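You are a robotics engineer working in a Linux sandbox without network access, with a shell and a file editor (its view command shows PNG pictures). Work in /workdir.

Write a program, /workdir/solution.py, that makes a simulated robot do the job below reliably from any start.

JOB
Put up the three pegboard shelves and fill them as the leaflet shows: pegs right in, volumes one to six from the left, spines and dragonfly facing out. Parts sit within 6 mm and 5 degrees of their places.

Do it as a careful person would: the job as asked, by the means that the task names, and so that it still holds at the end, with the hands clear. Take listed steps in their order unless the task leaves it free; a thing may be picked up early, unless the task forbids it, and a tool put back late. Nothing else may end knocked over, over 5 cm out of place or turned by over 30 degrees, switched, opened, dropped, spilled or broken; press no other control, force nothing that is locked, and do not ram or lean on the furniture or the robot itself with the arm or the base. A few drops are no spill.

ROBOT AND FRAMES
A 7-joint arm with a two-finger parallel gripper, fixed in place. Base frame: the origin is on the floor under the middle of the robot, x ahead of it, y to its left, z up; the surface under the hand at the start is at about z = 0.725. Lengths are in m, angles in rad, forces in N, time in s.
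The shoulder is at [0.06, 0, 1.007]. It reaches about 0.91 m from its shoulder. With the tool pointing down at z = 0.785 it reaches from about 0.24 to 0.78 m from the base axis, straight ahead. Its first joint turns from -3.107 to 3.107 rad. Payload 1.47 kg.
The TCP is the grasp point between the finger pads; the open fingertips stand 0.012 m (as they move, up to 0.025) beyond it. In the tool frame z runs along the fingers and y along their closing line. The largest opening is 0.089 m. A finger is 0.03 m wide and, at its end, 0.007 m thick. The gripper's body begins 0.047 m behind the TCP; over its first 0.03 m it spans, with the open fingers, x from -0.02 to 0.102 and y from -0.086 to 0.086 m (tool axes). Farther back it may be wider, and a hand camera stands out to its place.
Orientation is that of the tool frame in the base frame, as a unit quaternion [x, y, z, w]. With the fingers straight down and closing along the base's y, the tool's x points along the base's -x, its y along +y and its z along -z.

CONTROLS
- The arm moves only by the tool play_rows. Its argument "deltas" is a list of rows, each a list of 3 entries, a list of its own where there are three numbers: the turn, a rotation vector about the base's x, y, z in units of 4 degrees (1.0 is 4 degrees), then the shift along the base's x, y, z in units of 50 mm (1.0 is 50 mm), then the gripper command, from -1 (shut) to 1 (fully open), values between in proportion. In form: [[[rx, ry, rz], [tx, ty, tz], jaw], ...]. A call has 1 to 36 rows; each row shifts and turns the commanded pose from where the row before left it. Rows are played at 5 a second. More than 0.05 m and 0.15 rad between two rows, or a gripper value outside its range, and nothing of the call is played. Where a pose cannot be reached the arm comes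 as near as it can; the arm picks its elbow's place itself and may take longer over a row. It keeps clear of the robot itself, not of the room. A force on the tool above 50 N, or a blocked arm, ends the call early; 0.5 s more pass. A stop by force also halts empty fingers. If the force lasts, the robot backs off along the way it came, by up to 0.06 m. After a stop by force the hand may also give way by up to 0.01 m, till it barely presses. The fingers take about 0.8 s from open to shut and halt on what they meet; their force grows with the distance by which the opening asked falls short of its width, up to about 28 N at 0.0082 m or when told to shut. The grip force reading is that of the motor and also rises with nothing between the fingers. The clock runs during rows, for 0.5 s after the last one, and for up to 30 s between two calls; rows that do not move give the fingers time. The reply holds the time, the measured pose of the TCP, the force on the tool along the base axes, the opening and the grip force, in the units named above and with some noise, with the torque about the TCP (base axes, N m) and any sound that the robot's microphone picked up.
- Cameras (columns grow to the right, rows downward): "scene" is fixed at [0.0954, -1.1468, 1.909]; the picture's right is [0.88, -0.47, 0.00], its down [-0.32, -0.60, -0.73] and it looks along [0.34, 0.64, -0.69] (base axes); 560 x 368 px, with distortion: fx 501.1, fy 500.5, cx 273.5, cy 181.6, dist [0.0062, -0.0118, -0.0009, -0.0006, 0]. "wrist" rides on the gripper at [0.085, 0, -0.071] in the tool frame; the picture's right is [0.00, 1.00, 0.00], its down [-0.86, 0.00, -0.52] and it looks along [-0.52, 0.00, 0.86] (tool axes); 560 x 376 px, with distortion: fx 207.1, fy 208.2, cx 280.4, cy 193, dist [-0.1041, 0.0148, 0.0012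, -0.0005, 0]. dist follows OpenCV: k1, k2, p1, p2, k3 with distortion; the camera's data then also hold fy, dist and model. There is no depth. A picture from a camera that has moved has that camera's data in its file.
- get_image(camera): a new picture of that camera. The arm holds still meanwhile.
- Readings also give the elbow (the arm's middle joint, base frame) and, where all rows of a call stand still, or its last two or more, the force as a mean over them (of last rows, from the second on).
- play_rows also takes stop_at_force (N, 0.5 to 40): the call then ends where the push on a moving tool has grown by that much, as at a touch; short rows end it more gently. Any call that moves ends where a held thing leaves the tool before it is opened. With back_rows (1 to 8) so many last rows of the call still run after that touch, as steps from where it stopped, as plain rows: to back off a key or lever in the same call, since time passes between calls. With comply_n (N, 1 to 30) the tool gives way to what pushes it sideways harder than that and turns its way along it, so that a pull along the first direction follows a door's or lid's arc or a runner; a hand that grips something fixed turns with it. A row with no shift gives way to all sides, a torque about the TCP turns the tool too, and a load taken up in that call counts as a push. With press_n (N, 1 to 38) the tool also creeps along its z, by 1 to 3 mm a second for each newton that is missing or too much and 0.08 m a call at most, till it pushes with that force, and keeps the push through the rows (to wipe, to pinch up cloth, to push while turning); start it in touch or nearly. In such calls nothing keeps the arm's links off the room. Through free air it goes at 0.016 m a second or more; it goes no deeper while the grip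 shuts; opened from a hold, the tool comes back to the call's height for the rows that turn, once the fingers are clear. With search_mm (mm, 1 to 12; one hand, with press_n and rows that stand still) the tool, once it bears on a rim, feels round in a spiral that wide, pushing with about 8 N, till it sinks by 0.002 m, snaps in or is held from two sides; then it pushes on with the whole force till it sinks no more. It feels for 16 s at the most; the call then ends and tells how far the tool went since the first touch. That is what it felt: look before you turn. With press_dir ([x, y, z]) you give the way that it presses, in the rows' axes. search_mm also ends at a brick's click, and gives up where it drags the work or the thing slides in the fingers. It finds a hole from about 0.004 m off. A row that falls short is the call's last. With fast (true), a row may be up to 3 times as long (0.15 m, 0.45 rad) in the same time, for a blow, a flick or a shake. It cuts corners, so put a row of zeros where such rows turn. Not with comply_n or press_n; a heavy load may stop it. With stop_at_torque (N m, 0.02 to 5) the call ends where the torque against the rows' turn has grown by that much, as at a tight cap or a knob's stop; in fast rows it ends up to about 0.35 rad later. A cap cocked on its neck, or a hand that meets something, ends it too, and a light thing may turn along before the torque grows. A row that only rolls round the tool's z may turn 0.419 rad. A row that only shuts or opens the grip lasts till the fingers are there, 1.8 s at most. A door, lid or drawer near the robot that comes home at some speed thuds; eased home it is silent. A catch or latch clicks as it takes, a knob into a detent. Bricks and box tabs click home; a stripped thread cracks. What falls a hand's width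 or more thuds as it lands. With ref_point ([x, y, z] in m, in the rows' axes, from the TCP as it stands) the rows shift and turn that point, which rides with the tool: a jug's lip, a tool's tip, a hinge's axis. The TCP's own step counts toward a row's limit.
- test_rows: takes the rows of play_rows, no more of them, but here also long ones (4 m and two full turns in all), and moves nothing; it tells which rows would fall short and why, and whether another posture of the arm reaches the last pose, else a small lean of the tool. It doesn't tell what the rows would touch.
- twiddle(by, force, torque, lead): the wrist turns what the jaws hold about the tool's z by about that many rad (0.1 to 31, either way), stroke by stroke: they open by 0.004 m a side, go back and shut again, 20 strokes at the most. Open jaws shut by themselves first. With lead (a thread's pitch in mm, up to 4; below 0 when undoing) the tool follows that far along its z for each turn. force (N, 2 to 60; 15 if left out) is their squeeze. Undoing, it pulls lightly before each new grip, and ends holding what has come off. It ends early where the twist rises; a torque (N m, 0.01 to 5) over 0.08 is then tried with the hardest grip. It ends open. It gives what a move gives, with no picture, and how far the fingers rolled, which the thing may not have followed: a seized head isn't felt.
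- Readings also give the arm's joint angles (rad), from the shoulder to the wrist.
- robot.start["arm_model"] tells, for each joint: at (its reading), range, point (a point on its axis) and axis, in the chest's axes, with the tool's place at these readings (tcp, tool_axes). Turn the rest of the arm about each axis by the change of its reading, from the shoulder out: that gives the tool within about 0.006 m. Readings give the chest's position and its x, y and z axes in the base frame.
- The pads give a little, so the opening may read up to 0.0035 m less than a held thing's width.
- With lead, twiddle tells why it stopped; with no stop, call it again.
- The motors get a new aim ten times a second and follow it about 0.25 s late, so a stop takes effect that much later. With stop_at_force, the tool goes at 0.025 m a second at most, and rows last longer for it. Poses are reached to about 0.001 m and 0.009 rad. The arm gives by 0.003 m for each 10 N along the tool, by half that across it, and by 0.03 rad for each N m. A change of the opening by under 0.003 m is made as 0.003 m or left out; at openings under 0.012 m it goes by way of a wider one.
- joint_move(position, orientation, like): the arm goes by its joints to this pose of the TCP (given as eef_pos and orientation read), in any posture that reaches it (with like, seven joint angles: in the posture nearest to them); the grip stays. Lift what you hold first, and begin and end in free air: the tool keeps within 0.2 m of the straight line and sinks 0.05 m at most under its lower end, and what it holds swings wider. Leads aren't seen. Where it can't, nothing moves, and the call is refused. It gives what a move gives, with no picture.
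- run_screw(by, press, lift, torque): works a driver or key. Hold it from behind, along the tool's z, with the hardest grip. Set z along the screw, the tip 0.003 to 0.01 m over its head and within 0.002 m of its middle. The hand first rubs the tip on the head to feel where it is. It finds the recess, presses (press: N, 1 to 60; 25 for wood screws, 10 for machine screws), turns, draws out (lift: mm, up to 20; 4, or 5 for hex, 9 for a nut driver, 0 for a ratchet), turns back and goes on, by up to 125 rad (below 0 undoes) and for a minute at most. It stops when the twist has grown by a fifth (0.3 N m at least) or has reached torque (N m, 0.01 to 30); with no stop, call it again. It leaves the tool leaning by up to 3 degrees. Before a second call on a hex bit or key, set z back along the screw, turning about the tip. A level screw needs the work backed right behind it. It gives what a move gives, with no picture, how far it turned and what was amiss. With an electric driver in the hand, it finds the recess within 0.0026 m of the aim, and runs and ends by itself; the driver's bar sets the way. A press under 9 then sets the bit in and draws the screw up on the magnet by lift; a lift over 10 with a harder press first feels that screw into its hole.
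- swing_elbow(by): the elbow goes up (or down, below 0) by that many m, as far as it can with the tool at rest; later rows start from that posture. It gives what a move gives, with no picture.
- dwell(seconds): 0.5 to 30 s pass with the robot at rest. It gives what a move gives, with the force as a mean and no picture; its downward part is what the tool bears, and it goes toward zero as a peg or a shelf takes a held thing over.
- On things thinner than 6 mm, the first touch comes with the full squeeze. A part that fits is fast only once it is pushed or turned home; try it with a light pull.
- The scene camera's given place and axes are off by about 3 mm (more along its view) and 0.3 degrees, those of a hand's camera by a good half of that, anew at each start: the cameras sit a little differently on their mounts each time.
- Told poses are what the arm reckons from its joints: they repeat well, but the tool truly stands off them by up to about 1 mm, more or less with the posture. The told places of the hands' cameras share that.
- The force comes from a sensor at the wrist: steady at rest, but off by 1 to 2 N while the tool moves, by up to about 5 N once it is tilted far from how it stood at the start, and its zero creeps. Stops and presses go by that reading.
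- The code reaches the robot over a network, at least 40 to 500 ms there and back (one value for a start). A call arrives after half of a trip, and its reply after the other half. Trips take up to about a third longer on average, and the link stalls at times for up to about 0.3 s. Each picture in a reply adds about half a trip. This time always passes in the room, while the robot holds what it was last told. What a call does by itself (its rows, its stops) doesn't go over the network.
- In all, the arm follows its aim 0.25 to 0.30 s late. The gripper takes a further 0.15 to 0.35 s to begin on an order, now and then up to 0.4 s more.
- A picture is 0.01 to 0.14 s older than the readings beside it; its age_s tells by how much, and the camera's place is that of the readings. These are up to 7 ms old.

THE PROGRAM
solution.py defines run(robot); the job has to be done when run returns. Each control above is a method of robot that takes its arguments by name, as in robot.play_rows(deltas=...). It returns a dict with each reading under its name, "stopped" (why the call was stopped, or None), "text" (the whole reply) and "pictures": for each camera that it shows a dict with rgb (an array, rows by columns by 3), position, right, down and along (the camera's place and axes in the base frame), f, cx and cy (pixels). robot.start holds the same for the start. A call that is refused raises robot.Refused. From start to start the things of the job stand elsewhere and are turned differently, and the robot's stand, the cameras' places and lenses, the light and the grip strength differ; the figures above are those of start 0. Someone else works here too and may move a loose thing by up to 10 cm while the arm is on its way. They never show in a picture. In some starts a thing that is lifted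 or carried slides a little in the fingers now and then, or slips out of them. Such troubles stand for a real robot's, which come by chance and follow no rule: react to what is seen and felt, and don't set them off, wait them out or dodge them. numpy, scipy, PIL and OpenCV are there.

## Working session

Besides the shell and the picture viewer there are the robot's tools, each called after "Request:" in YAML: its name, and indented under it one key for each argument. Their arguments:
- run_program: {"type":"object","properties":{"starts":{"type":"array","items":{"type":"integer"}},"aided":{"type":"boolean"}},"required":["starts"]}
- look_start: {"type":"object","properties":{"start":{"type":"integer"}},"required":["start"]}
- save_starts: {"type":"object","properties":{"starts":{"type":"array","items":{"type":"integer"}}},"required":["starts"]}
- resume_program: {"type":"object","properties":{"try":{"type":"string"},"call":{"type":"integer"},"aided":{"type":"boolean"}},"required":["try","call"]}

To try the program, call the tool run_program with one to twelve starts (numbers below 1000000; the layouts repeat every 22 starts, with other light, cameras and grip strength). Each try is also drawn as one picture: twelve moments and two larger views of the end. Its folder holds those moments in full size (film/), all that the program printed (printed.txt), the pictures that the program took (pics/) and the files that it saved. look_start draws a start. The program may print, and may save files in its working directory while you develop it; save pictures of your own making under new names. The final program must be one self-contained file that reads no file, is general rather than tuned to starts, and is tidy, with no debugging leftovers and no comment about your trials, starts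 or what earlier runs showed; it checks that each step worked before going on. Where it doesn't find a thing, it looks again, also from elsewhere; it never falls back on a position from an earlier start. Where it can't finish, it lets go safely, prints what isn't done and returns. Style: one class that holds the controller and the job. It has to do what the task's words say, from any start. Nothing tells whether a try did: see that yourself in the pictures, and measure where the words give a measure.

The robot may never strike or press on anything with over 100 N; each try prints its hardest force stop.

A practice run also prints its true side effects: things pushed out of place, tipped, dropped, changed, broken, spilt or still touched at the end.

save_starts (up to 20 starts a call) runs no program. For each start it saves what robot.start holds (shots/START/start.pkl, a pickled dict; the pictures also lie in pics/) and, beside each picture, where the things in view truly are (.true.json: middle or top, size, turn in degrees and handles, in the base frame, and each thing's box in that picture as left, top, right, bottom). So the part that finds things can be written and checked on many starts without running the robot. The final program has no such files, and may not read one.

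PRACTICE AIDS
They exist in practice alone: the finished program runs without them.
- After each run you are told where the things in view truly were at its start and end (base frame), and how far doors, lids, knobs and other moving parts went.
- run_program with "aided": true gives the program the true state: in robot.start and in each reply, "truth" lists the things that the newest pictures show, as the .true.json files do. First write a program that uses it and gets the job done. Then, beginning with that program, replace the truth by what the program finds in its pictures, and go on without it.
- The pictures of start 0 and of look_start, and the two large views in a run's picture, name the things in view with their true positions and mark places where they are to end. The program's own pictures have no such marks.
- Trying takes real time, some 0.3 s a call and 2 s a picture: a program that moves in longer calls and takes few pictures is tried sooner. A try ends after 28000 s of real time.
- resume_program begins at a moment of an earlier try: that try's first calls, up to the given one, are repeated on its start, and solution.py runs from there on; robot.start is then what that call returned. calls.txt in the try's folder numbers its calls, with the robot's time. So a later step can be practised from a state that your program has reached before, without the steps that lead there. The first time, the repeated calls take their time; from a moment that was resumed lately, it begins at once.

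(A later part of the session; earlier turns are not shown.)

```bash
cd /workdir && cat src/d_seek.py src/y_dev.py src/z_tail.py; cat ev.sh
```

```text
    # --------------------------------------------- looking for parts in any pose

    def edge_volume(self, views, corner, cells, screens):
        """For each of the lines and each voxel, how strongly the views show an edge there that runs that way."""
        axes = [corner[k] + VOXEL * np.arange(cells[k], dtype=np.float32) for k in (2, 1, 0)]
        voxels = np.stack(np.meshgrid(*axes, indexing='ij')[::-1], -1)
        coarse = voxels[2::5, 2::5, 2::5]
        parent = np.arange(coarse[..., 0].size).reshape(coarse.shape[:3]).repeat(5, 0).repeat(5, 1).repeat(5, 2).ravel()
        found, total = np.zeros((len(LINES), parent.size), np.uint16), np.ones(parent.size, np.uint16)
        voxels, coarse = voxels.reshape(-1, 3), coarse.reshape(-1, 1, 3)
        for view in views:
            gx, gy = (layer / view.layers[0] for layer in view.layers[1:])
            double = (gy * gy - gx * gx).sum(2) - 2j * (gx * gy).sum(2)
            strength = np.sqrt(np.abs(double))
            double *= np.sqrt(strength / (strength + 0.04)) / (strength ** 2 + 1e-9)
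            maps = np.maximum((double[..., None] * np.exp(-2j * np.pi * np.arange(12) / 12)).real, 0).astype(np.float32) ** 2
            maps = cv2.dilate(maps, np.ones((3, 3)))
            maps = (np.maximum(maps - 0.6 * cv2.blur(maps, (25, 25)), 0) * 255).astype(np.uint8)
            u, v = np.clip(self.project(view, voxels) + 0.5, 0, np.array(maps.shape[1::-1]) - 1).astype(int).T
            shown = np.nonzero(view.free[v, u] & (np.linalg.norm(voxels - view.T[:3, 3], axis=1)
                                                  < self.ranges(view, screens)[v, u] - VOXEL))[0]
            run = self.project(view, coarse + LINES * MM) - self.project(view, coarse)
            bins = np.round(np.arctan2(run[..., 1], run[..., 0]) * 12 / np.pi).astype(np.int8).T % 12
            first, block = ((v * maps.shape[1] + u) * 12)[shown], parent[shown]
            for sums, line in zip(found, bins):
                sums[shown] += maps.ravel()[first + line[block]]
            total[shown] += 1
        return (found // total).astype(np.uint8).reshape(len(LINES), *cells[::-1])

    def volume_spots(self, kind, volume, corner, leanings, count):
        """The poses at which a kind's edges, as they show from above, meet the most in an edge volume.

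        Each leaning is a direction that points down, with the heights of the lowest point to be tried.
        """
        edges, radius = KINDS[kind].edges, np.linalg.norm(KINDS[kind].half)
        pad = int(radius / VOXEL) + 2
        windows = np.lib.stride_tricks.sliding_window_view(
            np.pad(volume, ((0, 0), (0, 2 * pad), (pad, pad), (pad, pad))), volume.shape[2:], (2, 3))
        best, which, poses = np.zeros(volume.shape[2:], np.float32), np.zeros(volume.shape[2:], int), []
        for down, heights in leanings:
            lean = attitude(down)
            shown, along = showing(edges, -down, 0.2)
            some = np.nonzero(shown)[0][np.linspace(0, shown.sum() - 1, min(shown.sum(), 48)).astype(int)]
            lean[2, 3] = (edges[:, :3] @ down).max()
            still = kind in ROUND and abs(down[2]) > 0.999
            for yaw in np.arange(0, 2 * np.pi, 7 if still else max(0.009 / radius, 5 * DEG)):
                T = turn(EZ * yaw) @ lean
                x, y, z = np.round(carried(T, edges[some, :3]) / VOXEL).astype(int).T
                line = np.abs(along[some] @ T[:3, :3].T @ LINES.T).argmax(1)
                for level in np.round(np.array(heights) / VOXEL).astype(int):
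                    score = windows[line, z + level, y + pad, x + pad].sum(0, np.uint16) / np.float32(255 * (len(some) + 6))
                    which[score > best] = len(poses)
                    np.maximum(best, score, out=best)
                    poses.append(moved(T, z=level * VOXEL))
        return [moved(poses[which[j, i]], corner + VOXEL * np.array([i, j, 0])) for j, i in self.summits(best, 5, count)]

    def sightings(self, thing, views, floor, extent):
        """Fits of a thing in any pose on or above an area of a floor; the best come first, and no two are alike."""
        kind, screens = thing.kind, self.world(thing).boxes[1:]
        cells = np.ceil(np.r_[2 * np.array(extent), 0.135] / VOXEL / 5).astype(int) * 5
        corner = floor[:3, 3] - np.r_[extent, 0]
        volume = self.edge_volume(views, corner, cells, screens)
        stances = [down for down in STANCES[kind] if kind not in SLABS or down.min() < 0]
        low = [down for down in downs(kind) if np.abs(down) @ thing.shape.half < thing.shape.half.min() + 0.02]
        found, kept = [], []
        for moves, count, leanings in (
                (self.flat_moves(0.005, 5 * DEG), 12, [(down, [0]) for down in stances]),
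                (ALL_MOVES, 12, [(down, np.arange(0.008, 0.11, 0.006)) for down in stances]),
                (ALL_MOVES, 16, [(down, [0]) for down in downs(kind)] + [(down, [0.008, 0.016]) for down in low])):
            found += [self.rated(thing, self.fit(thing.shape.edges, T, views, screens, moves).T, views, floor)
                      for T in self.volume_spots(kind, volume, corner, leanings, count)]
        for fit in sorted(found, key=lambda fit: -fit.merit):
            if all(np.linalg.norm((fit.T - other.T)[:3, 3]) > 0.02 for other in kept):
                kept.append(fit)
        return kept

    @staticmethod
    def rested(thing, T, floor):
        """A pose set square on a floor if it is nearly so, and whether it was; a round thing is rolled so that y is level."""
        T = inverse(floor) @ T
        if thing.kind == 'peg':
            T = T @ turn(EX * np.arctan2(-T[2, 1], T[2, 2]))
        elif thing.kind in ROUND:
            T = T @ turn(EZ * np.arctan2(-T[2, 1], -T[2, 0]))
        down = T[:3, :3] @ max(STANCES[thing.kind], key=lambda down: -T[2, :3] @ down)
        level = shift(T[:3, 3]) @ attitude(down) @ shift(-T[:3, 3]) @ T
        lowest = carried(level, thing.shape.edges[:, :3])[:, 2].min()
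        resting = -down[2] > np.cos(2 * DEG + 0.002 / thing.shape.half.max()) and abs(lowest) < 0.003
        return floor @ (moved(level, z=-lowest) if resting else T), resting

    def rated(self, thing, T, views, floor):
        """A thing's fit at about a pose, with a merit that also counts its colours and how it meets the room."""
        boxes = self.world(thing).boxes
        T, resting = self.rested(thing, T, floor)
        fit = self.fit(thing.shape.edges, T, views, boxes[1:], self.flat_moves(0.001, DEG), scales=(1.0,))
        inside = np.einsum('bji,bnj->bni', boxes[:, :3, :3], carried(fit.T, thing.shape.edges[:, :3]) - boxes[:, None, :3, 3])
        depth = (boxes[:, None, 3, :3] - np.abs(inside)).min(2).max(0)
        looks = self.looks_of(thing.kind, fit.T, views, boxes[1:])
        fit.parts = (self.likeness(thing.kind, looks), self.cover_likeness(thing, looks), np.mean(depth > 0.005), depth.max(), resting)  #D
        fit.merit = (fit.score * self.likeness(thing.kind, looks) * self.cover_likeness(thing, looks)
                     * np.exp(-8 * np.mean(depth > 0.005) - 100 * max(-0.004 - depth.max(), 0)) + 0.03 * resting)
        return fit

    @staticmethod
    def cover_likeness(thing, looks):
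        """How well the tint of the covers suits a volume, from 0 to 1."""
        sides = [looks[side] for side in ('left', 'right') if side in looks and not np.isnan(looks[side][0])]
        if not sides:
            return 0.8 if thing.kind == 'book' else 1.0
        seen, known = np.mean(sides, axis=0), COVERS[thing.name]
        seen, known = seen - seen.mean(), known - known.mean()
        miss = np.linalg.norm(seen - known * np.clip(seen @ known / (known @ known), 0.4, 1.4))
        return float(np.clip(1.4 - 4 * miss, 0.2, 1))

    def print_evidence(self, thing, T, views, screens):
        """How well the prints that show bear out a pose: above 0 if they do, below if they do not."""
        total, sign = 0.0, -1 if thing.name == PALE_VOLUME else 1
        for on, beside, normal, contrast in thing.shape.marks:
            found, weights = 0.0, 1e-6
            for view in views:
                way = view.T[:3, 3] - carried(T, on.mean(0))
                inked, plain = (self.colour_of(carried(T, points), T[:3, :3] @ normal, [view], screens) for points in (on, beside))
                if len(inked) + len(plain) > 0.9 * (len(on) + len(beside)):
                    weight = (0.3 * way @ T[:3, :3] @ normal / (way @ way)) ** 2
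                    found, weights = found + weight * sign * (inked.mean() - plain.mean()) / contrast, weights + weight
            total += (np.clip(found / weights, -1, 1) - 0.5) * min(weights / 0.3, 1)
        return total

    def right_way_round(self, thing, T, views):
        """Of the half turns that keep a thing's outline, the one that its edges and its prints bear out best."""
        screens = self.world(thing).boxes[1:]

        def merit(T):
            return (self.fit(thing.shape.edges, T, views, screens, self.flat_moves(0.001, 0), scales=(1.0,)).score
                    + 0.15 * self.print_evidence(thing, T, views, screens)
                    - 0.004 * np.linalg.norm(twist_between(thing.last, T)[3:]))

        return max((T @ flip for flip in FLIPS), key=merit) if thing.kind in SLABS else T

    def polished(self, thing, T, views, floor):
        """The best fit of a thing near a pose, which may be well off along one of its axes or the wrong way round."""
        edges, screens = thing.shape.edges, self.world(thing).boxes[1:]
        best = self.fit(edges, T, views, screens, ALL_MOVES)
        for moves in [np.r_[axis * 0.022, 0, 0, 0][None] for axis in T[:3, :3].T] + [ALL_MOVES * 1.5, ALL_MOVES * 0.5]:
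            best = max(best, self.fit(edges, best.T, views, screens, moves, ALL_MOVES[3:] * 0.3 * (len(moves) == 1)),
                       key=lambda fit: fit.score)
        return self.rated(thing, self.right_way_round(thing, best.T, views), views, floor)

    def haunts(self, point):
        """The areas in which to look for what was last at a point, the likeliest first, as floor and half sizes."""
        x, y, _ = carried(inverse(self.board), point) / MM
        middles = [(np.clip(x, -480, -100), np.clip(y, -800, 330))]
        middles += sorted(itertools.product((-450, -130), (-800, -430, -60, 300)),
                          key=lambda middle: np.hypot(middle[0] - x, middle[1] - y))
        found = [(self.board @ shift(x * MM, y * MM), (0.24, 0.24)) for x, y in middles]
        for shelf in self.shelves():
            offset = carried(inverse(shelf.T), point)
            gap = (np.abs(offset) - shelf.shape.half)[:2].max()
            found.insert(len(found) if gap > 0.12 or offset[2] < 0 else int(gap > 0),
                         (shelf.T @ shift(z=0.008), shelf.shape.half[:2] + 0.04))
        return found

    def look_over(self, floor):
        """Pictures of an area from all sides. Whatever they do not show at its known pose counts as lost."""
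        self.set_jaws(OPENING)
        point = floor[:3, 3] + 0.02 * EZ
        views = (self.views_of(point, 0.36, TABLE_SIDES) if floor[2, 3] < TABLE + 0.01
                 else self.views_of(point, 0.28, SHELF_SIDES, heading(self.board)))
        for thing in self.things:
            if thing.T is not None and np.linalg.norm(thing.T[:3, 3] - point) < 0.3 and not (
                    thing.kind in HOLDERS and thing.placed):
                fit = self.refit(thing, views)
                if fit.count > 150 and fit.score < 0.25:
                    self.lose(thing, thing.T)
                elif fit.count > 150 and np.linalg.norm((fit.T - thing.T)[:3, 3]) > (0.007 if thing.placed else 0.003):
                    thing.T, thing.placed = fit.T, False
        return views

    def close_views(self, thing, T):
        self.set_jaws(OPENING)
        return self.views_of(T[:3, 3], 0.19 + 0.4 * thing.shape.half.max(), CLOSE_SIDES)

    def seek(self, thing):
        """Looks for a lost thing, first round where it was last known, and measures it from near by."""
        best = Record(merit=0.0)
        self.log('SEEK', thing.name, thing.last[:3, 3].round(3))  #D
        for count, (floor, extent) in enumerate(self.haunts(thing.last[:3, 3])):
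            views = self.look_over(floor)
            for fit in self.sightings(thing, views, floor, extent)[:2] if views else ():
                if best.merit < 0.45 and fit.merit > max(0.24, best.merit - 0.05):
                    self.log('sighted', fit.T[:3, 3].round(3), round(fit.merit, 2), round(fit.score, 2))  #D
                    fit = self.polished(thing, fit.T, views + self.close_views(thing, fit.T), floor)
                    best = max(best, fit, key=lambda fit: fit.merit)
            if best.merit > max(0.45 - 0.015 * count, 0.33):
                break
        if best.merit < 0.25:
            thing.setbacks += SETBACKS // 2
            raise RuntimeError(f'the {thing.name} was not found')
        thing.T, thing.movable, thing.unsure = best.T, True, True
        thing.placed = thing.kind != 'peg' and self.fault(thing) < 0.7
        self.log('FOUND', thing.name, best.T[:3, 3].round(3), 'up', best.T[2, :3].round(2), round(best.merit, 2), np.round(best.parts, 2), self.truly(best.T, thing))  #D
        self.checkpoint('sought ' + thing.name)  #D

    def remeasure(self, thing):
        """Measures anew, in all its freedoms, a thing that may not lie quite as it is thought to."""
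        views, floor, thing.last = self.close_views(thing, thing.T), self.floor_under(thing.T[:3, 3]), thing.T
        seeds = thing.T, self.refit(thing, views, 0.022, 14 * DEG).T
        best = max((self.polished(thing, T, views, floor) for T in seeds), key=lambda fit: fit.merit)
        self.log('REMEASURE', thing.name, (twist_between(thing.T, best.T) * ([1000] * 3 + [57.3] * 3)).round(), 'up', best.T[2, :3].round(2), round(best.merit, 2), self.truly(best.T, thing))  #D
        if best.merit < 0.4:
            self.lose(thing, thing.T)
            raise RuntimeError(f'the {thing.name} is not where it was left')
        thing.T = best.T
    def log(self, *words):  #D
        with open('log.txt', 'a') as file:  #D
            r = self.reply  #D
            if words[0] in ('play', 'swing'):  #D
                print('   ', r['time_s'], *words, r['eef_pos'], r['joint angles'], 'F', r['wrist_force'], 'w', r['gripper_width'], r['gripper_force'], r['stopped'] or '', file=file)  #D
            else:  #D
                print(r['time_s'], *words, file=file)  #D
#D
    def checkpoint(self, label):  #D
        import pickle  #D
        state = {k: v for k, v in self.__dict__.items() if k not in ('robot', 'masks', 'reply', 'last_view', 'truth')}  #D
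        with open('states.pkl', 'ab') as file:  #D
            pickle.dump((self.reply['time_s'], label, state), file)  #D
        self.log('CHECKPOINT', label)  #D
#D
    def truly(self, T, thing):  #D
        word = {'book': 'volume', 'short board': 'short', 'long board': 'long', 'plant': 'succul'}.get(thing.kind, thing.kind)  #D
        things = [t for t in getattr(self, 'truth', None) or [] if word in t['name']]  #D
        if not things:  #D
            return ''  #D
        t = min(things, key=lambda t: np.linalg.norm(np.array(t['centre']) - T[:3, 3]))  #D
        return 'truth %s %s yaw %s tilt %s' % (t['name'][:5], ((np.array(t['centre']) - T[:3, 3]) * 1000).round(1), round((t['yaw'] - heading(T) / DEG + 45) % 90 - 45), t.get('tilt'))  #D
#D
    def audit(self):  #D
        import pickle  #D
        with open('truths.pkl', 'ab') as file:  #D
            pickle.dump((self.reply['time_s'], self.width, self.truth), file)  #D
        known = [(t, self.T @ t.grip if t is self.held else t.T) for t in self.things if t.T is not None]  #D
        seen = self.__dict__.setdefault('audited', set())  #D
        for t in self.truth or []:  #D
            word = {'book': 'volume', 'short board': 'short', 'long board': 'long', 'plant': 'succul'}  #D
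            same = [(k, T) for k, T in known if word.get(k.kind, k.kind) in t['name']] or known  #D
            if same:  #D
                k, T = min(same, key=lambda e: np.linalg.norm(np.array(t['centre']) - e[1][:3, 3]))  #D
                off = ((np.array(t['centre']) - T[:3, 3]) * 1000).round()  #D
                key = (t['name'], tuple(np.round(t['centre'], 2)))  #D
                if np.linalg.norm(off) > (3.5 if k is self.held else 6) and key not in seen:  #D
                    seen.add(key)  #D
                    self.log('AUDIT', t['name'], t['centre'], t['yaw'], t.get('tilt'), 'nearest', k.name, off, 'HELD' * (k is self.held))  #D


def run(robot):
    np.set_printoptions(suppress=True, linewidth=200)  #D
    ShelfJob(robot).work()
#!/bin/bash
# ev.sh RUN t0 t1 [exclude-regex]: events without moves and refits
awk -v a=$2 -v b=$3 '$1+0>=a && $1+0<=b' runs/$1/log.txt | grep -v -E "^    |refit|CHECKPOINT|found|cover|${4:-zzz}" | sed -E 's/-?0\. /0 /g; s/\. / /g; s/\.\]/]/g; s/, / /g; s/  +/ /g; s/\[ /[/g; s/ \]/]/g; s/set\(\)/-/; s/False//; s/truth//; s/pocket volume//' | cut -c1-${5:-140}
```

```bash
cd /workdir && ./ev.sh 029_start0 1950 2500 'route|grip |learn|sighted' 170 | head -60; cat x_flat.py | head -60
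```

```text
1960.6 FOUND volume 4 [0.544 0.026 0.753] up [0.02 1 0] 0.63 [1 1 0 0 0]  cream [-2.5 -0.2 0.6] yaw -11 tilt 90
1960.6 plan volume 4 None
1960.6 loose volume 4  (- np.float64(0.4))
2003.5 AUDIT cream  [0.48 -0.035 0.748] 0.0 90 nearest volume 4 [118 109 -5] 
2010.0 REMEASURE volume 4 [24 4 2 -11 -24 -173] up [-0.11 0.96 -0.27] 0.04  cream [94 105 -7.3] yaw -43 tilt 90
2010.0 TROUBLE the volume 4 is not where it was left
2011.8 SEEK volume 4 [0.362 -0.144 0.753]
2042.8 FOUND volume 4 [0.483 -0.035 0.748] up [0.3 0.95 -0.02] 0.63 [1 1 0 0 0]  cream [-3.2 0.2 0.4] yaw 0 tilt 90
2042.8 plan volume 4 (- 12.7 [0.378 -0.5] 'aside' [0.0 0.0 40.0] 'straight' [0.0 0.0 1.0] 0.036 [50.0 0.0 0.0] [-0.54 0.01 -0.84])
2075.2 TROUBLE the fingers did not get hold of the volume 4
2080.1 AUDIT cream  [0.463 -0.037 0.745] 0.0 90 nearest volume 4 [-19 -2 -3] 
2090.2 plan volume 4 None
2090.2 loose volume 4  (- np.float64(0.8))
2133.7 AUDIT cream  [0.468 -0.058 0.746] 0.0 90 nearest volume 4 [177 148 -2] 
2141.4 REMEASURE volume 4 [-23 -14 -1 -33 55 165] up [-0.42 0.9 0.1] 0.03  cream [200.2 162 -0.2] yaw -18 tilt 90
2141.4 TROUBLE the volume 4 is not where it was left
2143.3 SEEK volume 4 [0.291 -0.206 0.748]
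2180.0 FOUND volume 4 [0.471 -0.058 0.746] up [0.25 0.97 -0.02] 0.59 [1 1 0 0 0]  cream [-2.9 0 0.3] yaw 0 tilt 90
2180.0 plan volume 4 None
2180.0 loose volume 4  (- np.float64(1.0))
2227.1 AUDIT cream  [0.464 -0.062 0.746] 3.0 90 nearest volume 4 [184 157 0] 
2234.0 REMEASURE volume 4 [-23 -22 1 -17 26 156] up [-0.1 0.99 0.14] 0.14  cream [207.2 178.7 -0.6] yaw 4 tilt 90
2234.0 TROUBLE the volume 4 is not where it was left
2235.8 SEEK volume 4 [0.28 -0.219 0.746]
2268.0 FOUND volume 4 [0.467 -0.062 0.745] up [0.25 0.97 -0.02] 0.62 [1 1 0 0 0]  cream [-2.9 0 0.8] yaw 0 tilt 90
2268.0 plan volume 4 None
2268.0 loose volume 4  (- np.float64(1.0))
2323.2 REMEASURE volume 4 [-23 2 -19 -22 16 155] up [0 0.98 0.2] 0.02  cream [201.1 148.1 19.3] yaw 9 tilt 90
2323.2 TROUBLE the volume 4 is not where it was left
2325.0 SEEK volume 4 [0.286 -0.215 0.745]
2370.8 FOUND volume 4 [0.466 -0.064 0.746] up [0.25 0.97 0.01] 0.54 [1 1 0 0 0]  cream [-2.3 -1 0.2] yaw 0 tilt 90
2370.8 plan volume 4 None
2370.8 loose volume 4  (- np.float64(0.8))
2425.1 REMEASURE volume 4 [-25 0 -5 -21 -11 -4] up [0.62 0.78 -0.02] 0.02  cream [203.9 142.4 7.4] yaw -22 tilt 88
2425.1 TROUBLE the volume 4 is not where it was left
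2427.0 SEEK volume 4 [0.296 -0.207 0.746]
2472.9 FOUND volume 4 [0.476 -0.063 0.747] up [0.23 0.97 0.04] 0.54 [1 1 0 0 0]  cream [-2 -1.2 0.8] yaw -11 tilt 88
2472.9 plan volume 4 None
2472.9 loose volume 4  (- np.float64(0.8))


SCENES = {'volume 1': (-150, 45, 1, 25, 35), 'volume 2': (-165, -40, -1, 25, -20), 'volume 3': (-420, -350, 1, 25, 0),
          'volume 4': (-265, 60, 1, 25, 0), 'frame': (-175, 0, 1, 40, 0), 'vase': (-400, 0, 1, 50, 0), 'plant': (-400, -100, 1, 70, 0)}


class Dropper(ShelfJob):
    def put_down(self, thing, place, targets):
        scene = None if place.spare else self.scenes.pop(thing.name, None)
        if scene is None:
            return super().put_down(thing, place, targets)
        x, y, side, angle, yaw = scene
        T = (self.board @ shift(x * MM, y * MM, thing.shape.half[2] + 0.035) @ turn(EZ * yaw * DEG)
             @ turn((EX * side if thing.kind != 'frame' else EY) * angle * DEG))
        at = T @ inverse(thing.grip)
        far = self.on_board(at, -0.05, 0, 0.12)
        self.go_to_start([far, at])
        self.creep(at)
        self.set_jaws(OPENING)
        self.held = None
        self.lose(thing, self.T @ thing.grip)
        self.move(far)
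        raise RuntimeError('dropped ' + thing.name)


def run(robot):
    np.set_printoptions(suppress=True, linewidth=200)
    job = Dropper(robot)
    job.scenes = SCENES if abs(robot.start['eef_pos'][0] - 0.391) + abs(robot.start['eef_pos'][2] - 1.1621) < 0.001 else {}
    job.work()
```

```bash
cd /workdir && awk '$1+0>=2090 && $1+0<=2134' runs/029_start0/log.txt | sed -E 's/\[[-0-9., ]{30,}\]//' | cut -c1-220 | head -40; cat mont.py; ls runs/029_start0 runs/029_start0/pics | head -30
```

```text
    2090.2 swing like  off 0.01 [0.3598, -0.1884, 0.9296] [-0.51, -0.101, -0.559, 2.44, 0.84, 1.351, -2.377] F [2.1, 0.3, 0.7] w 0.0889 0.1 
2090.2 refit volume 4 5 0.008 [-8.9 -2.4  0.  -0.  -0.   0.1] 0.32 503 truth cream [-10.3  -0.   -2.6] yaw 1 tilt 90
2090.2 refit vase 5 0.008 [-0.4  1.7  0.   0.   0.   0. ] 0.48 676 
2090.2 plan volume 4 None
2090.2 route 7.2 [[-0.343, -0.037], [-0.589, -0.26], [-0.589, -0.26]] plan_take set()
2090.2 loose volume 4 False (set(), np.float64(0.8))
2090.2 CHECKPOINT loose volume 4
    2092.7 play 1 {} [0.3599, -0.1884, 0.9297]  F [2.2, 0.3, 0.6] w 0.0455 0.0 
    2096.3 swing like  off 0.03 [0.4738, -0.0363, 0.9306] [0.351, -0.152, -0.426, 2.302, -0.072, 0.977, -0.312] F [0.0, -0.3, -0.3] w 0.0455 0.1 
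    2098.3 swing like  off 0.05 [0.4737, -0.0365, 0.9308] [1.377, -0.658, -1.288, 2.255, -0.681, 1.192, 0.164] F [0.0, -0.3, -0.8] w 0.0455 0.1 
    2104.3 play 27 {'stop_at_force': 13} [0.473, -0.0368, 0.801]  F [0.2, -0.7, -0.1] w 0.0455 0.0 
    2106.8 play 18 {'stop_at_force': 5} [0.473, -0.037, 0.7878]  F [-0.3, -0.7, 0.2] w 0.0455 0.1 stopped in row 9: the force on the tool changed by as much as was asked; the commanded pose now lies on the row's line, as
    2114.6 play 36 {'press_n': 5, 'press_dir': [0, 0, -1]} [0.383, -0.1064, 0.7637]  F [0.0, -0.5, 0.0] w 0.0455 0.1 
    2122.5 play 36 {'press_n': 5, 'press_dir': [0, 0, -1]} [0.2985, -0.1864, 0.7489]  F [0.4, 3.1, 6.1] w 0.0465 1.5 
    2124.3 play 6 {'press_n': 5, 'press_dir': [0, 0, -1]} [0.2906, -0.2059, 0.749]  F [2.1, -0.5, 2.9] w 0.0455 0.4 
    2125.6 play 3 {} [0.2898, -0.205, 0.7674]  F [0.2, -0.3, -0.5] w 0.0455 0.1 
    2127.2 play 5 {} [0.2889, -0.2044, 0.8978]  F [-0.2, -0.4, -0.5] w 0.0455 0.0 
    2128.7 play 1 {} [0.2897, -0.2049, 0.8976]  F [0.3, -0.1, -0.7] w 0.0889 0.2 
    2131.9 swing like  off 0.03 [0.4733, -0.0351, 0.804] [0.686, 0.183, -0.401, 2.648, 1.325, -0.281, 0.236] F [0.1, 0.4, -1.2] w 0.0889 0.0 
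    2133.7 swing like  off 0.03 [0.2808, -0.0886, 0.8079] [0.922, 0.604, -0.222, 2.632, 2.227, -0.864, -0.014] F [-1.3, -0.4, -0.5] w 0.0889 0.0 
2133.7 AUDIT cream pocket volume [0.468, -0.058, 0.746] 0.0 90 nearest volume 4 [177. 148.  -2.] 
"""python mont.py RUN cols t1 t2 ... [crop=x0,x1,y0,y1] [k=scale]: wrist pictures nearest to the given times"""
import sys,glob,viz,cv2,numpy as np
run='runs/'+sys.argv[1]; c=int(sys.argv[2])
fs=sorted(glob.glob(run+'/pics/*.png'),key=lambda f:int(f.split('/')[-1].split('_')[0])); fs=[f for f in fs if '/000_' not in f]
ts=np.array([float(l.split()[1]) for l in open(run+'/calls.txt') if 'get_image' in l])[-len(fs):]
o=dict(a.split('=') for a in sys.argv[3:] if '=' in a); ims=[]
for t in [float(a) for a in sys.argv[3:] if '=' not in a]:
    f=fs[np.abs(ts-t).argmin()]; im=cv2.imread(f)[:,:,::-1].copy(); im=cv2.resize(im,(560,376))
    if 'crop' in o: x0,x1,y0,y1=map(int,o['crop'].split(',')); im=im[y0:y1,x0:x1]
    k=float(o.get('k',1)); im=cv2.resize(im,None,fx=k,fy=k,interpolation=cv2.INTER_CUBIC if k>1 else cv2.INTER_AREA)
    cv2.putText(im,f.split('/')[-1][:3]+' %d'%t,(5,15),0,0.5,(255,0,0),1); ims.append(im)
viz.save('tmp/m.png',viz.grid(ims,c))
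runs/029_start0:
calls.txt
film
film.png
log.txt
pics
printed.txt
solution.py
states.pkl
truths.pkl

runs/029_start0/pics:
000_scene.json
000_scene.png
000_wrist.json
000_wrist.png
003_wrist.json
003_wrist.png
005_wrist.json
005_wrist.png
011_wrist.json
011_wrist.png
014_wrist.json
014_wrist.png
017_wrist.json
017_wrist.png
021_wrist.json
021_wrist.png
023_wrist.json
023_wrist.png
```

```bash
cd /workdir && timeout 100 python mont.py 029_start0 2 2055 2062 2160 2175 k=1.4
```

```text
(no output)
```

View /workdir/tmp/m.png

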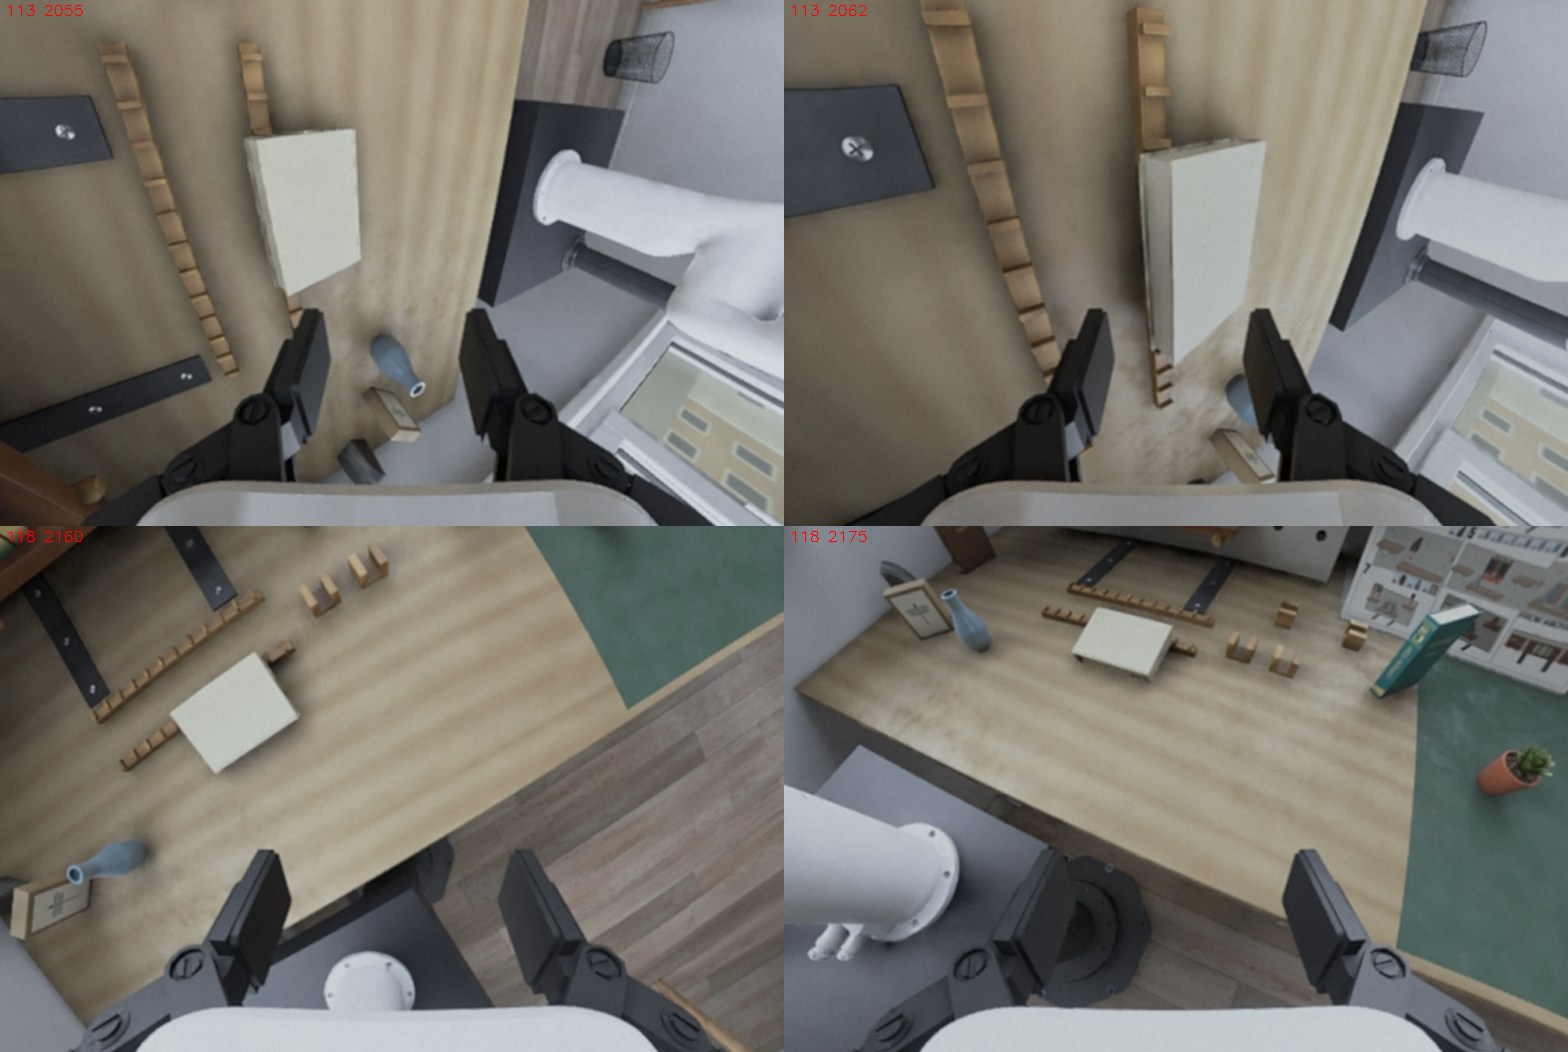

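```bash
cd /workdir && cp -r src old/src_v2e
cat t_fall.py | head -80; cat t_fall.sh; sed -n 1,99p src/e_survey.py | grep -n "fixed"
```

```text
"""mock recovery from the poses in which things were found after drops; 'N' = case, 'N:x,y,yaw' = that book flat at mm/deg"""
from t_plan import *
import copy
S=pickle.load(open('tmp/seeks.pkl','rb')); P=pickle.load(open('tmp/polished.pkl','rb'))
class K(J):
    def remeasure(s,th):
        up=s.upper_face(th)
        if up is None: return
        floor=s.floor_under(th.T[:3,3]); L=C.shift(*th.T[:2,3],floor[2,3]+th.shape.half.min())@C.attitude(-th.T[:3,:3]@up); L[:3,:3]=L[:3,:3]@th.T[:3,:3]
        if C.box_gaps(C.posed(L,th.shape.box),s.world(th).boxes[1:]).min()>-0.002: th.T=L
    def log(s,*w):
        if w[0]=='plan': print(' ',round(time.process_time()-s.t0),w[1],*(w[2] or ['None']))
        elif w[0] in('TROUBLE','loose','route'): print(' ',round(time.process_time()-s.t0),*w)
def case(a):
    n=int(a.split(':')[0]); c=S[n]; st=copy.deepcopy(c['state'])
    r=Mock(pickle.load(open(f"shots/{int(c['run'].split('start')[1])%22}/start.pkl",'rb'))); j=K(r)
    for k in ('T','q','board','fixed','things'): setattr(j,k,st[k])
    j.fixed[0]=C.posed(j.board,C.TABLE_TOP)[0]
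    r.bind(j); j.t0=time.process_time()
    for t in j.things: t.shape=C.KINDS[t.kind]; t.unsure=False; t.setbacks=0
    th=j.named(c['name']); th.T=P.get(n); th.movable=th.unsure=True
    if ':' in a:
        v=list(map(float,a.split(':')[1].split(','))); x,y,yaw=v[:3]
        down=C.STANCES[th.kind][int(v[3])] if len(v)>3 else C.EY
        A=C.attitude(down); z=-j.foot(th,A)[2]+(v[4]/1000 if len(v)>4 else 0)
        th.T=j.board@C.shift(x/1000,y/1000,z)@C.turn(C.EZ*yaw*C.DEG)@A
    return j,th
if __name__=='__main__':
  for a in sys.argv[1:]:
    j,th=case(a); print('==',a,th.name,(C.carried(C.inverse(j.board),th.T[:3,3])*1000).round(),th.T[2,:3].round(2))
    try:
        for k in range(7):
            if not th.placed: j.advance(th)
        print('OK' if th.placed else 'FAILED',round(j.robot.t),round(time.process_time()-j.t0))
    except RuntimeError as e: print('FAILED',e,round(time.process_time()-j.t0))
#!/bin/bash
export OMP_NUM_THREADS=1 OPENBLAS_NUM_THREADS=1
printf "%s\n" "$@" | xargs -P2 -I{} sh -c 'timeout 270 python -u t_fall.py {} > tmp/fall{}.txt 2>&1'
for n in "$@"; do sed -E 's/-?0\.0\b/0/g; s/\.0\b//g; s/, / /g; s/set\(\)/-/; s/straight //; s/volume /v/g' tmp/fall$n.txt | cut -c1-150 | head -${L:-14}; done
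24:        self.fixed = np.concatenate([self.fixed, posed(guess, np.concatenate([FURNITURE, CLUTTER]))])
37:        self.fixed = np.concatenate([posed(self.board, TABLE_TOP), OWN_BASE, posed(self.board, FURNITURE)])
82:                self.fixed = np.concatenate([self.fixed, posed(thing.T, HOLDERS[thing.kind])])
```

```bash
cd /workdir && cat dev.py; cat t_leg.py; cat resume.py
```

```text
import glob,json,numpy as np,cv2,importlib.util,sys,os,pickle,warnings
from types import SimpleNamespace as Record
import viz
DY={}
for d,l in {0:(0,1,14,19,21),.05:(2,4,7,9,13),-.05:(5,6,8,10,11,12,15,16,18),-.1:(3,17,20)}.items():
    for s in l: DY[s]=d
def source():
    parts=sorted(glob.glob('/workdir/src/[a-z]_*.py'))
    return ''.join(open(p).read()+('\n\n' if p.endswith('a_head.py') else '' if 'z_' in p or p==parts[-2] else '\n') for p in parts)
def load():
    open(f'/workdir/tmp/core{os.getpid()}.tmp','w').write(source()); os.replace(f'/workdir/tmp/core{os.getpid()}.tmp','/workdir/tmp/core.py')
    spec=importlib.util.spec_from_file_location('core','/workdir/tmp/core.py'); m=importlib.util.module_from_spec(spec); spec.loader.exec_module(m); return m
C=load()
CAM=np.eye(4); a=np.radians(31.2); CAM[:3,:3]=np.array([[0,1,0],[-np.cos(a),0,-np.sin(a)],[-np.sin(a),0,np.cos(a)]]).T; CAM[:3,3]=[0.0845,0,-0.0706]
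def job(start=0):
    st=pickle.load(open(f'/workdir/shots/{start%22}/start.pkl','rb'))
    j=C.ShelfJob(Record(start=st)); j.log=lambda *a:None
    return j
def view(j,f,width=0.0889):
    p=viz.load(f); told=np.eye(4); told[:3]=np.array([p[k] for k in ('right','down','along','position')]).T
    j.T=told@C.inverse(CAM); j.width=width
    v=j.view_from(p); v.rgb=p['rgb']; v.file=f
    return v
def draw(j,v,items,k=2,screens=()):
    im=cv2.resize(v.rgb,None,fx=k,fy=k,interpolation=cv2.INTER_CUBIC)
    for edges,T,col in items:
        pk=j.edge_peaks(edges,T,v,screens,0.003)
        if pk:
            for u in (j.project(v,pk.points)+0.5)*k-0.5: cv2.circle(im,(int(round(u[0])),int(round(u[1]))),1 if k>2 else 0,col,-1)
    return im
def truth(s):
    return json.load(open(f'/workdir/shots/{s%22}/pics/000_scene.true.json'))['things']
from t_fall import *
for a in sys.argv[1:]:
    j,th=case(a); w=j.world(th)
    for dx in (-0.02,-0.045):
        leg=j.plan_leg(th,C.shift(dx),w); print(a,dx,leg.blockers,round(leg.cost,1),getattr(leg,'path',[np.eye(4)]*3)[2][:3,2].round(2))
"""python resume.py RUNFOLDER LABEL[#n] [extra code file]: builds solution.py that starts from a checkpoint; prints the call number"""
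import sys,pickle,base64,re,subprocess,zlib
run,label=sys.argv[1:3]
n=0
if '#' in label: label,n=label.split('#'); n=int(n)
S=[]
with open(f'runs/{run}/states.pkl','rb') as f:
    while True:
        try: S.append(pickle.load(f))
        except EOFError: break
t,_,state=[x for x in S if x[1]==label][n]
for th in state['things']: th.shape=None
blob=base64.b64encode(zlib.compress(pickle.dumps(state))).decode()
extra=open(sys.argv[3]).read() if len(sys.argv)>3 else 'def go(job):\n    job.work()\n'
open('tmp/tail.py','w').write(f'''

{extra}

def run(robot):
    import pickle, base64, zlib
    np.set_printoptions(suppress=True, linewidth=200)
    job = ShelfJob.__new__(ShelfJob)
    job.__dict__.update(pickle.loads(zlib.decompress(base64.b64decode({blob!r}))))
    job.robot, job.masks = robot, {{}}
    for thing in job.things:
        thing.shape = KINDS[thing.kind]
    job.note(robot.play_rows(deltas=[job.row()]))
    go(job)
''')
subprocess.run(['python','build.py','tmp/tail.py'])
print('time',t)
lines=open(f'runs/{run}/calls.txt').read().splitlines()
print('call',[l for l in lines if float(l.split()[1])<=t+0.3][-1])
```

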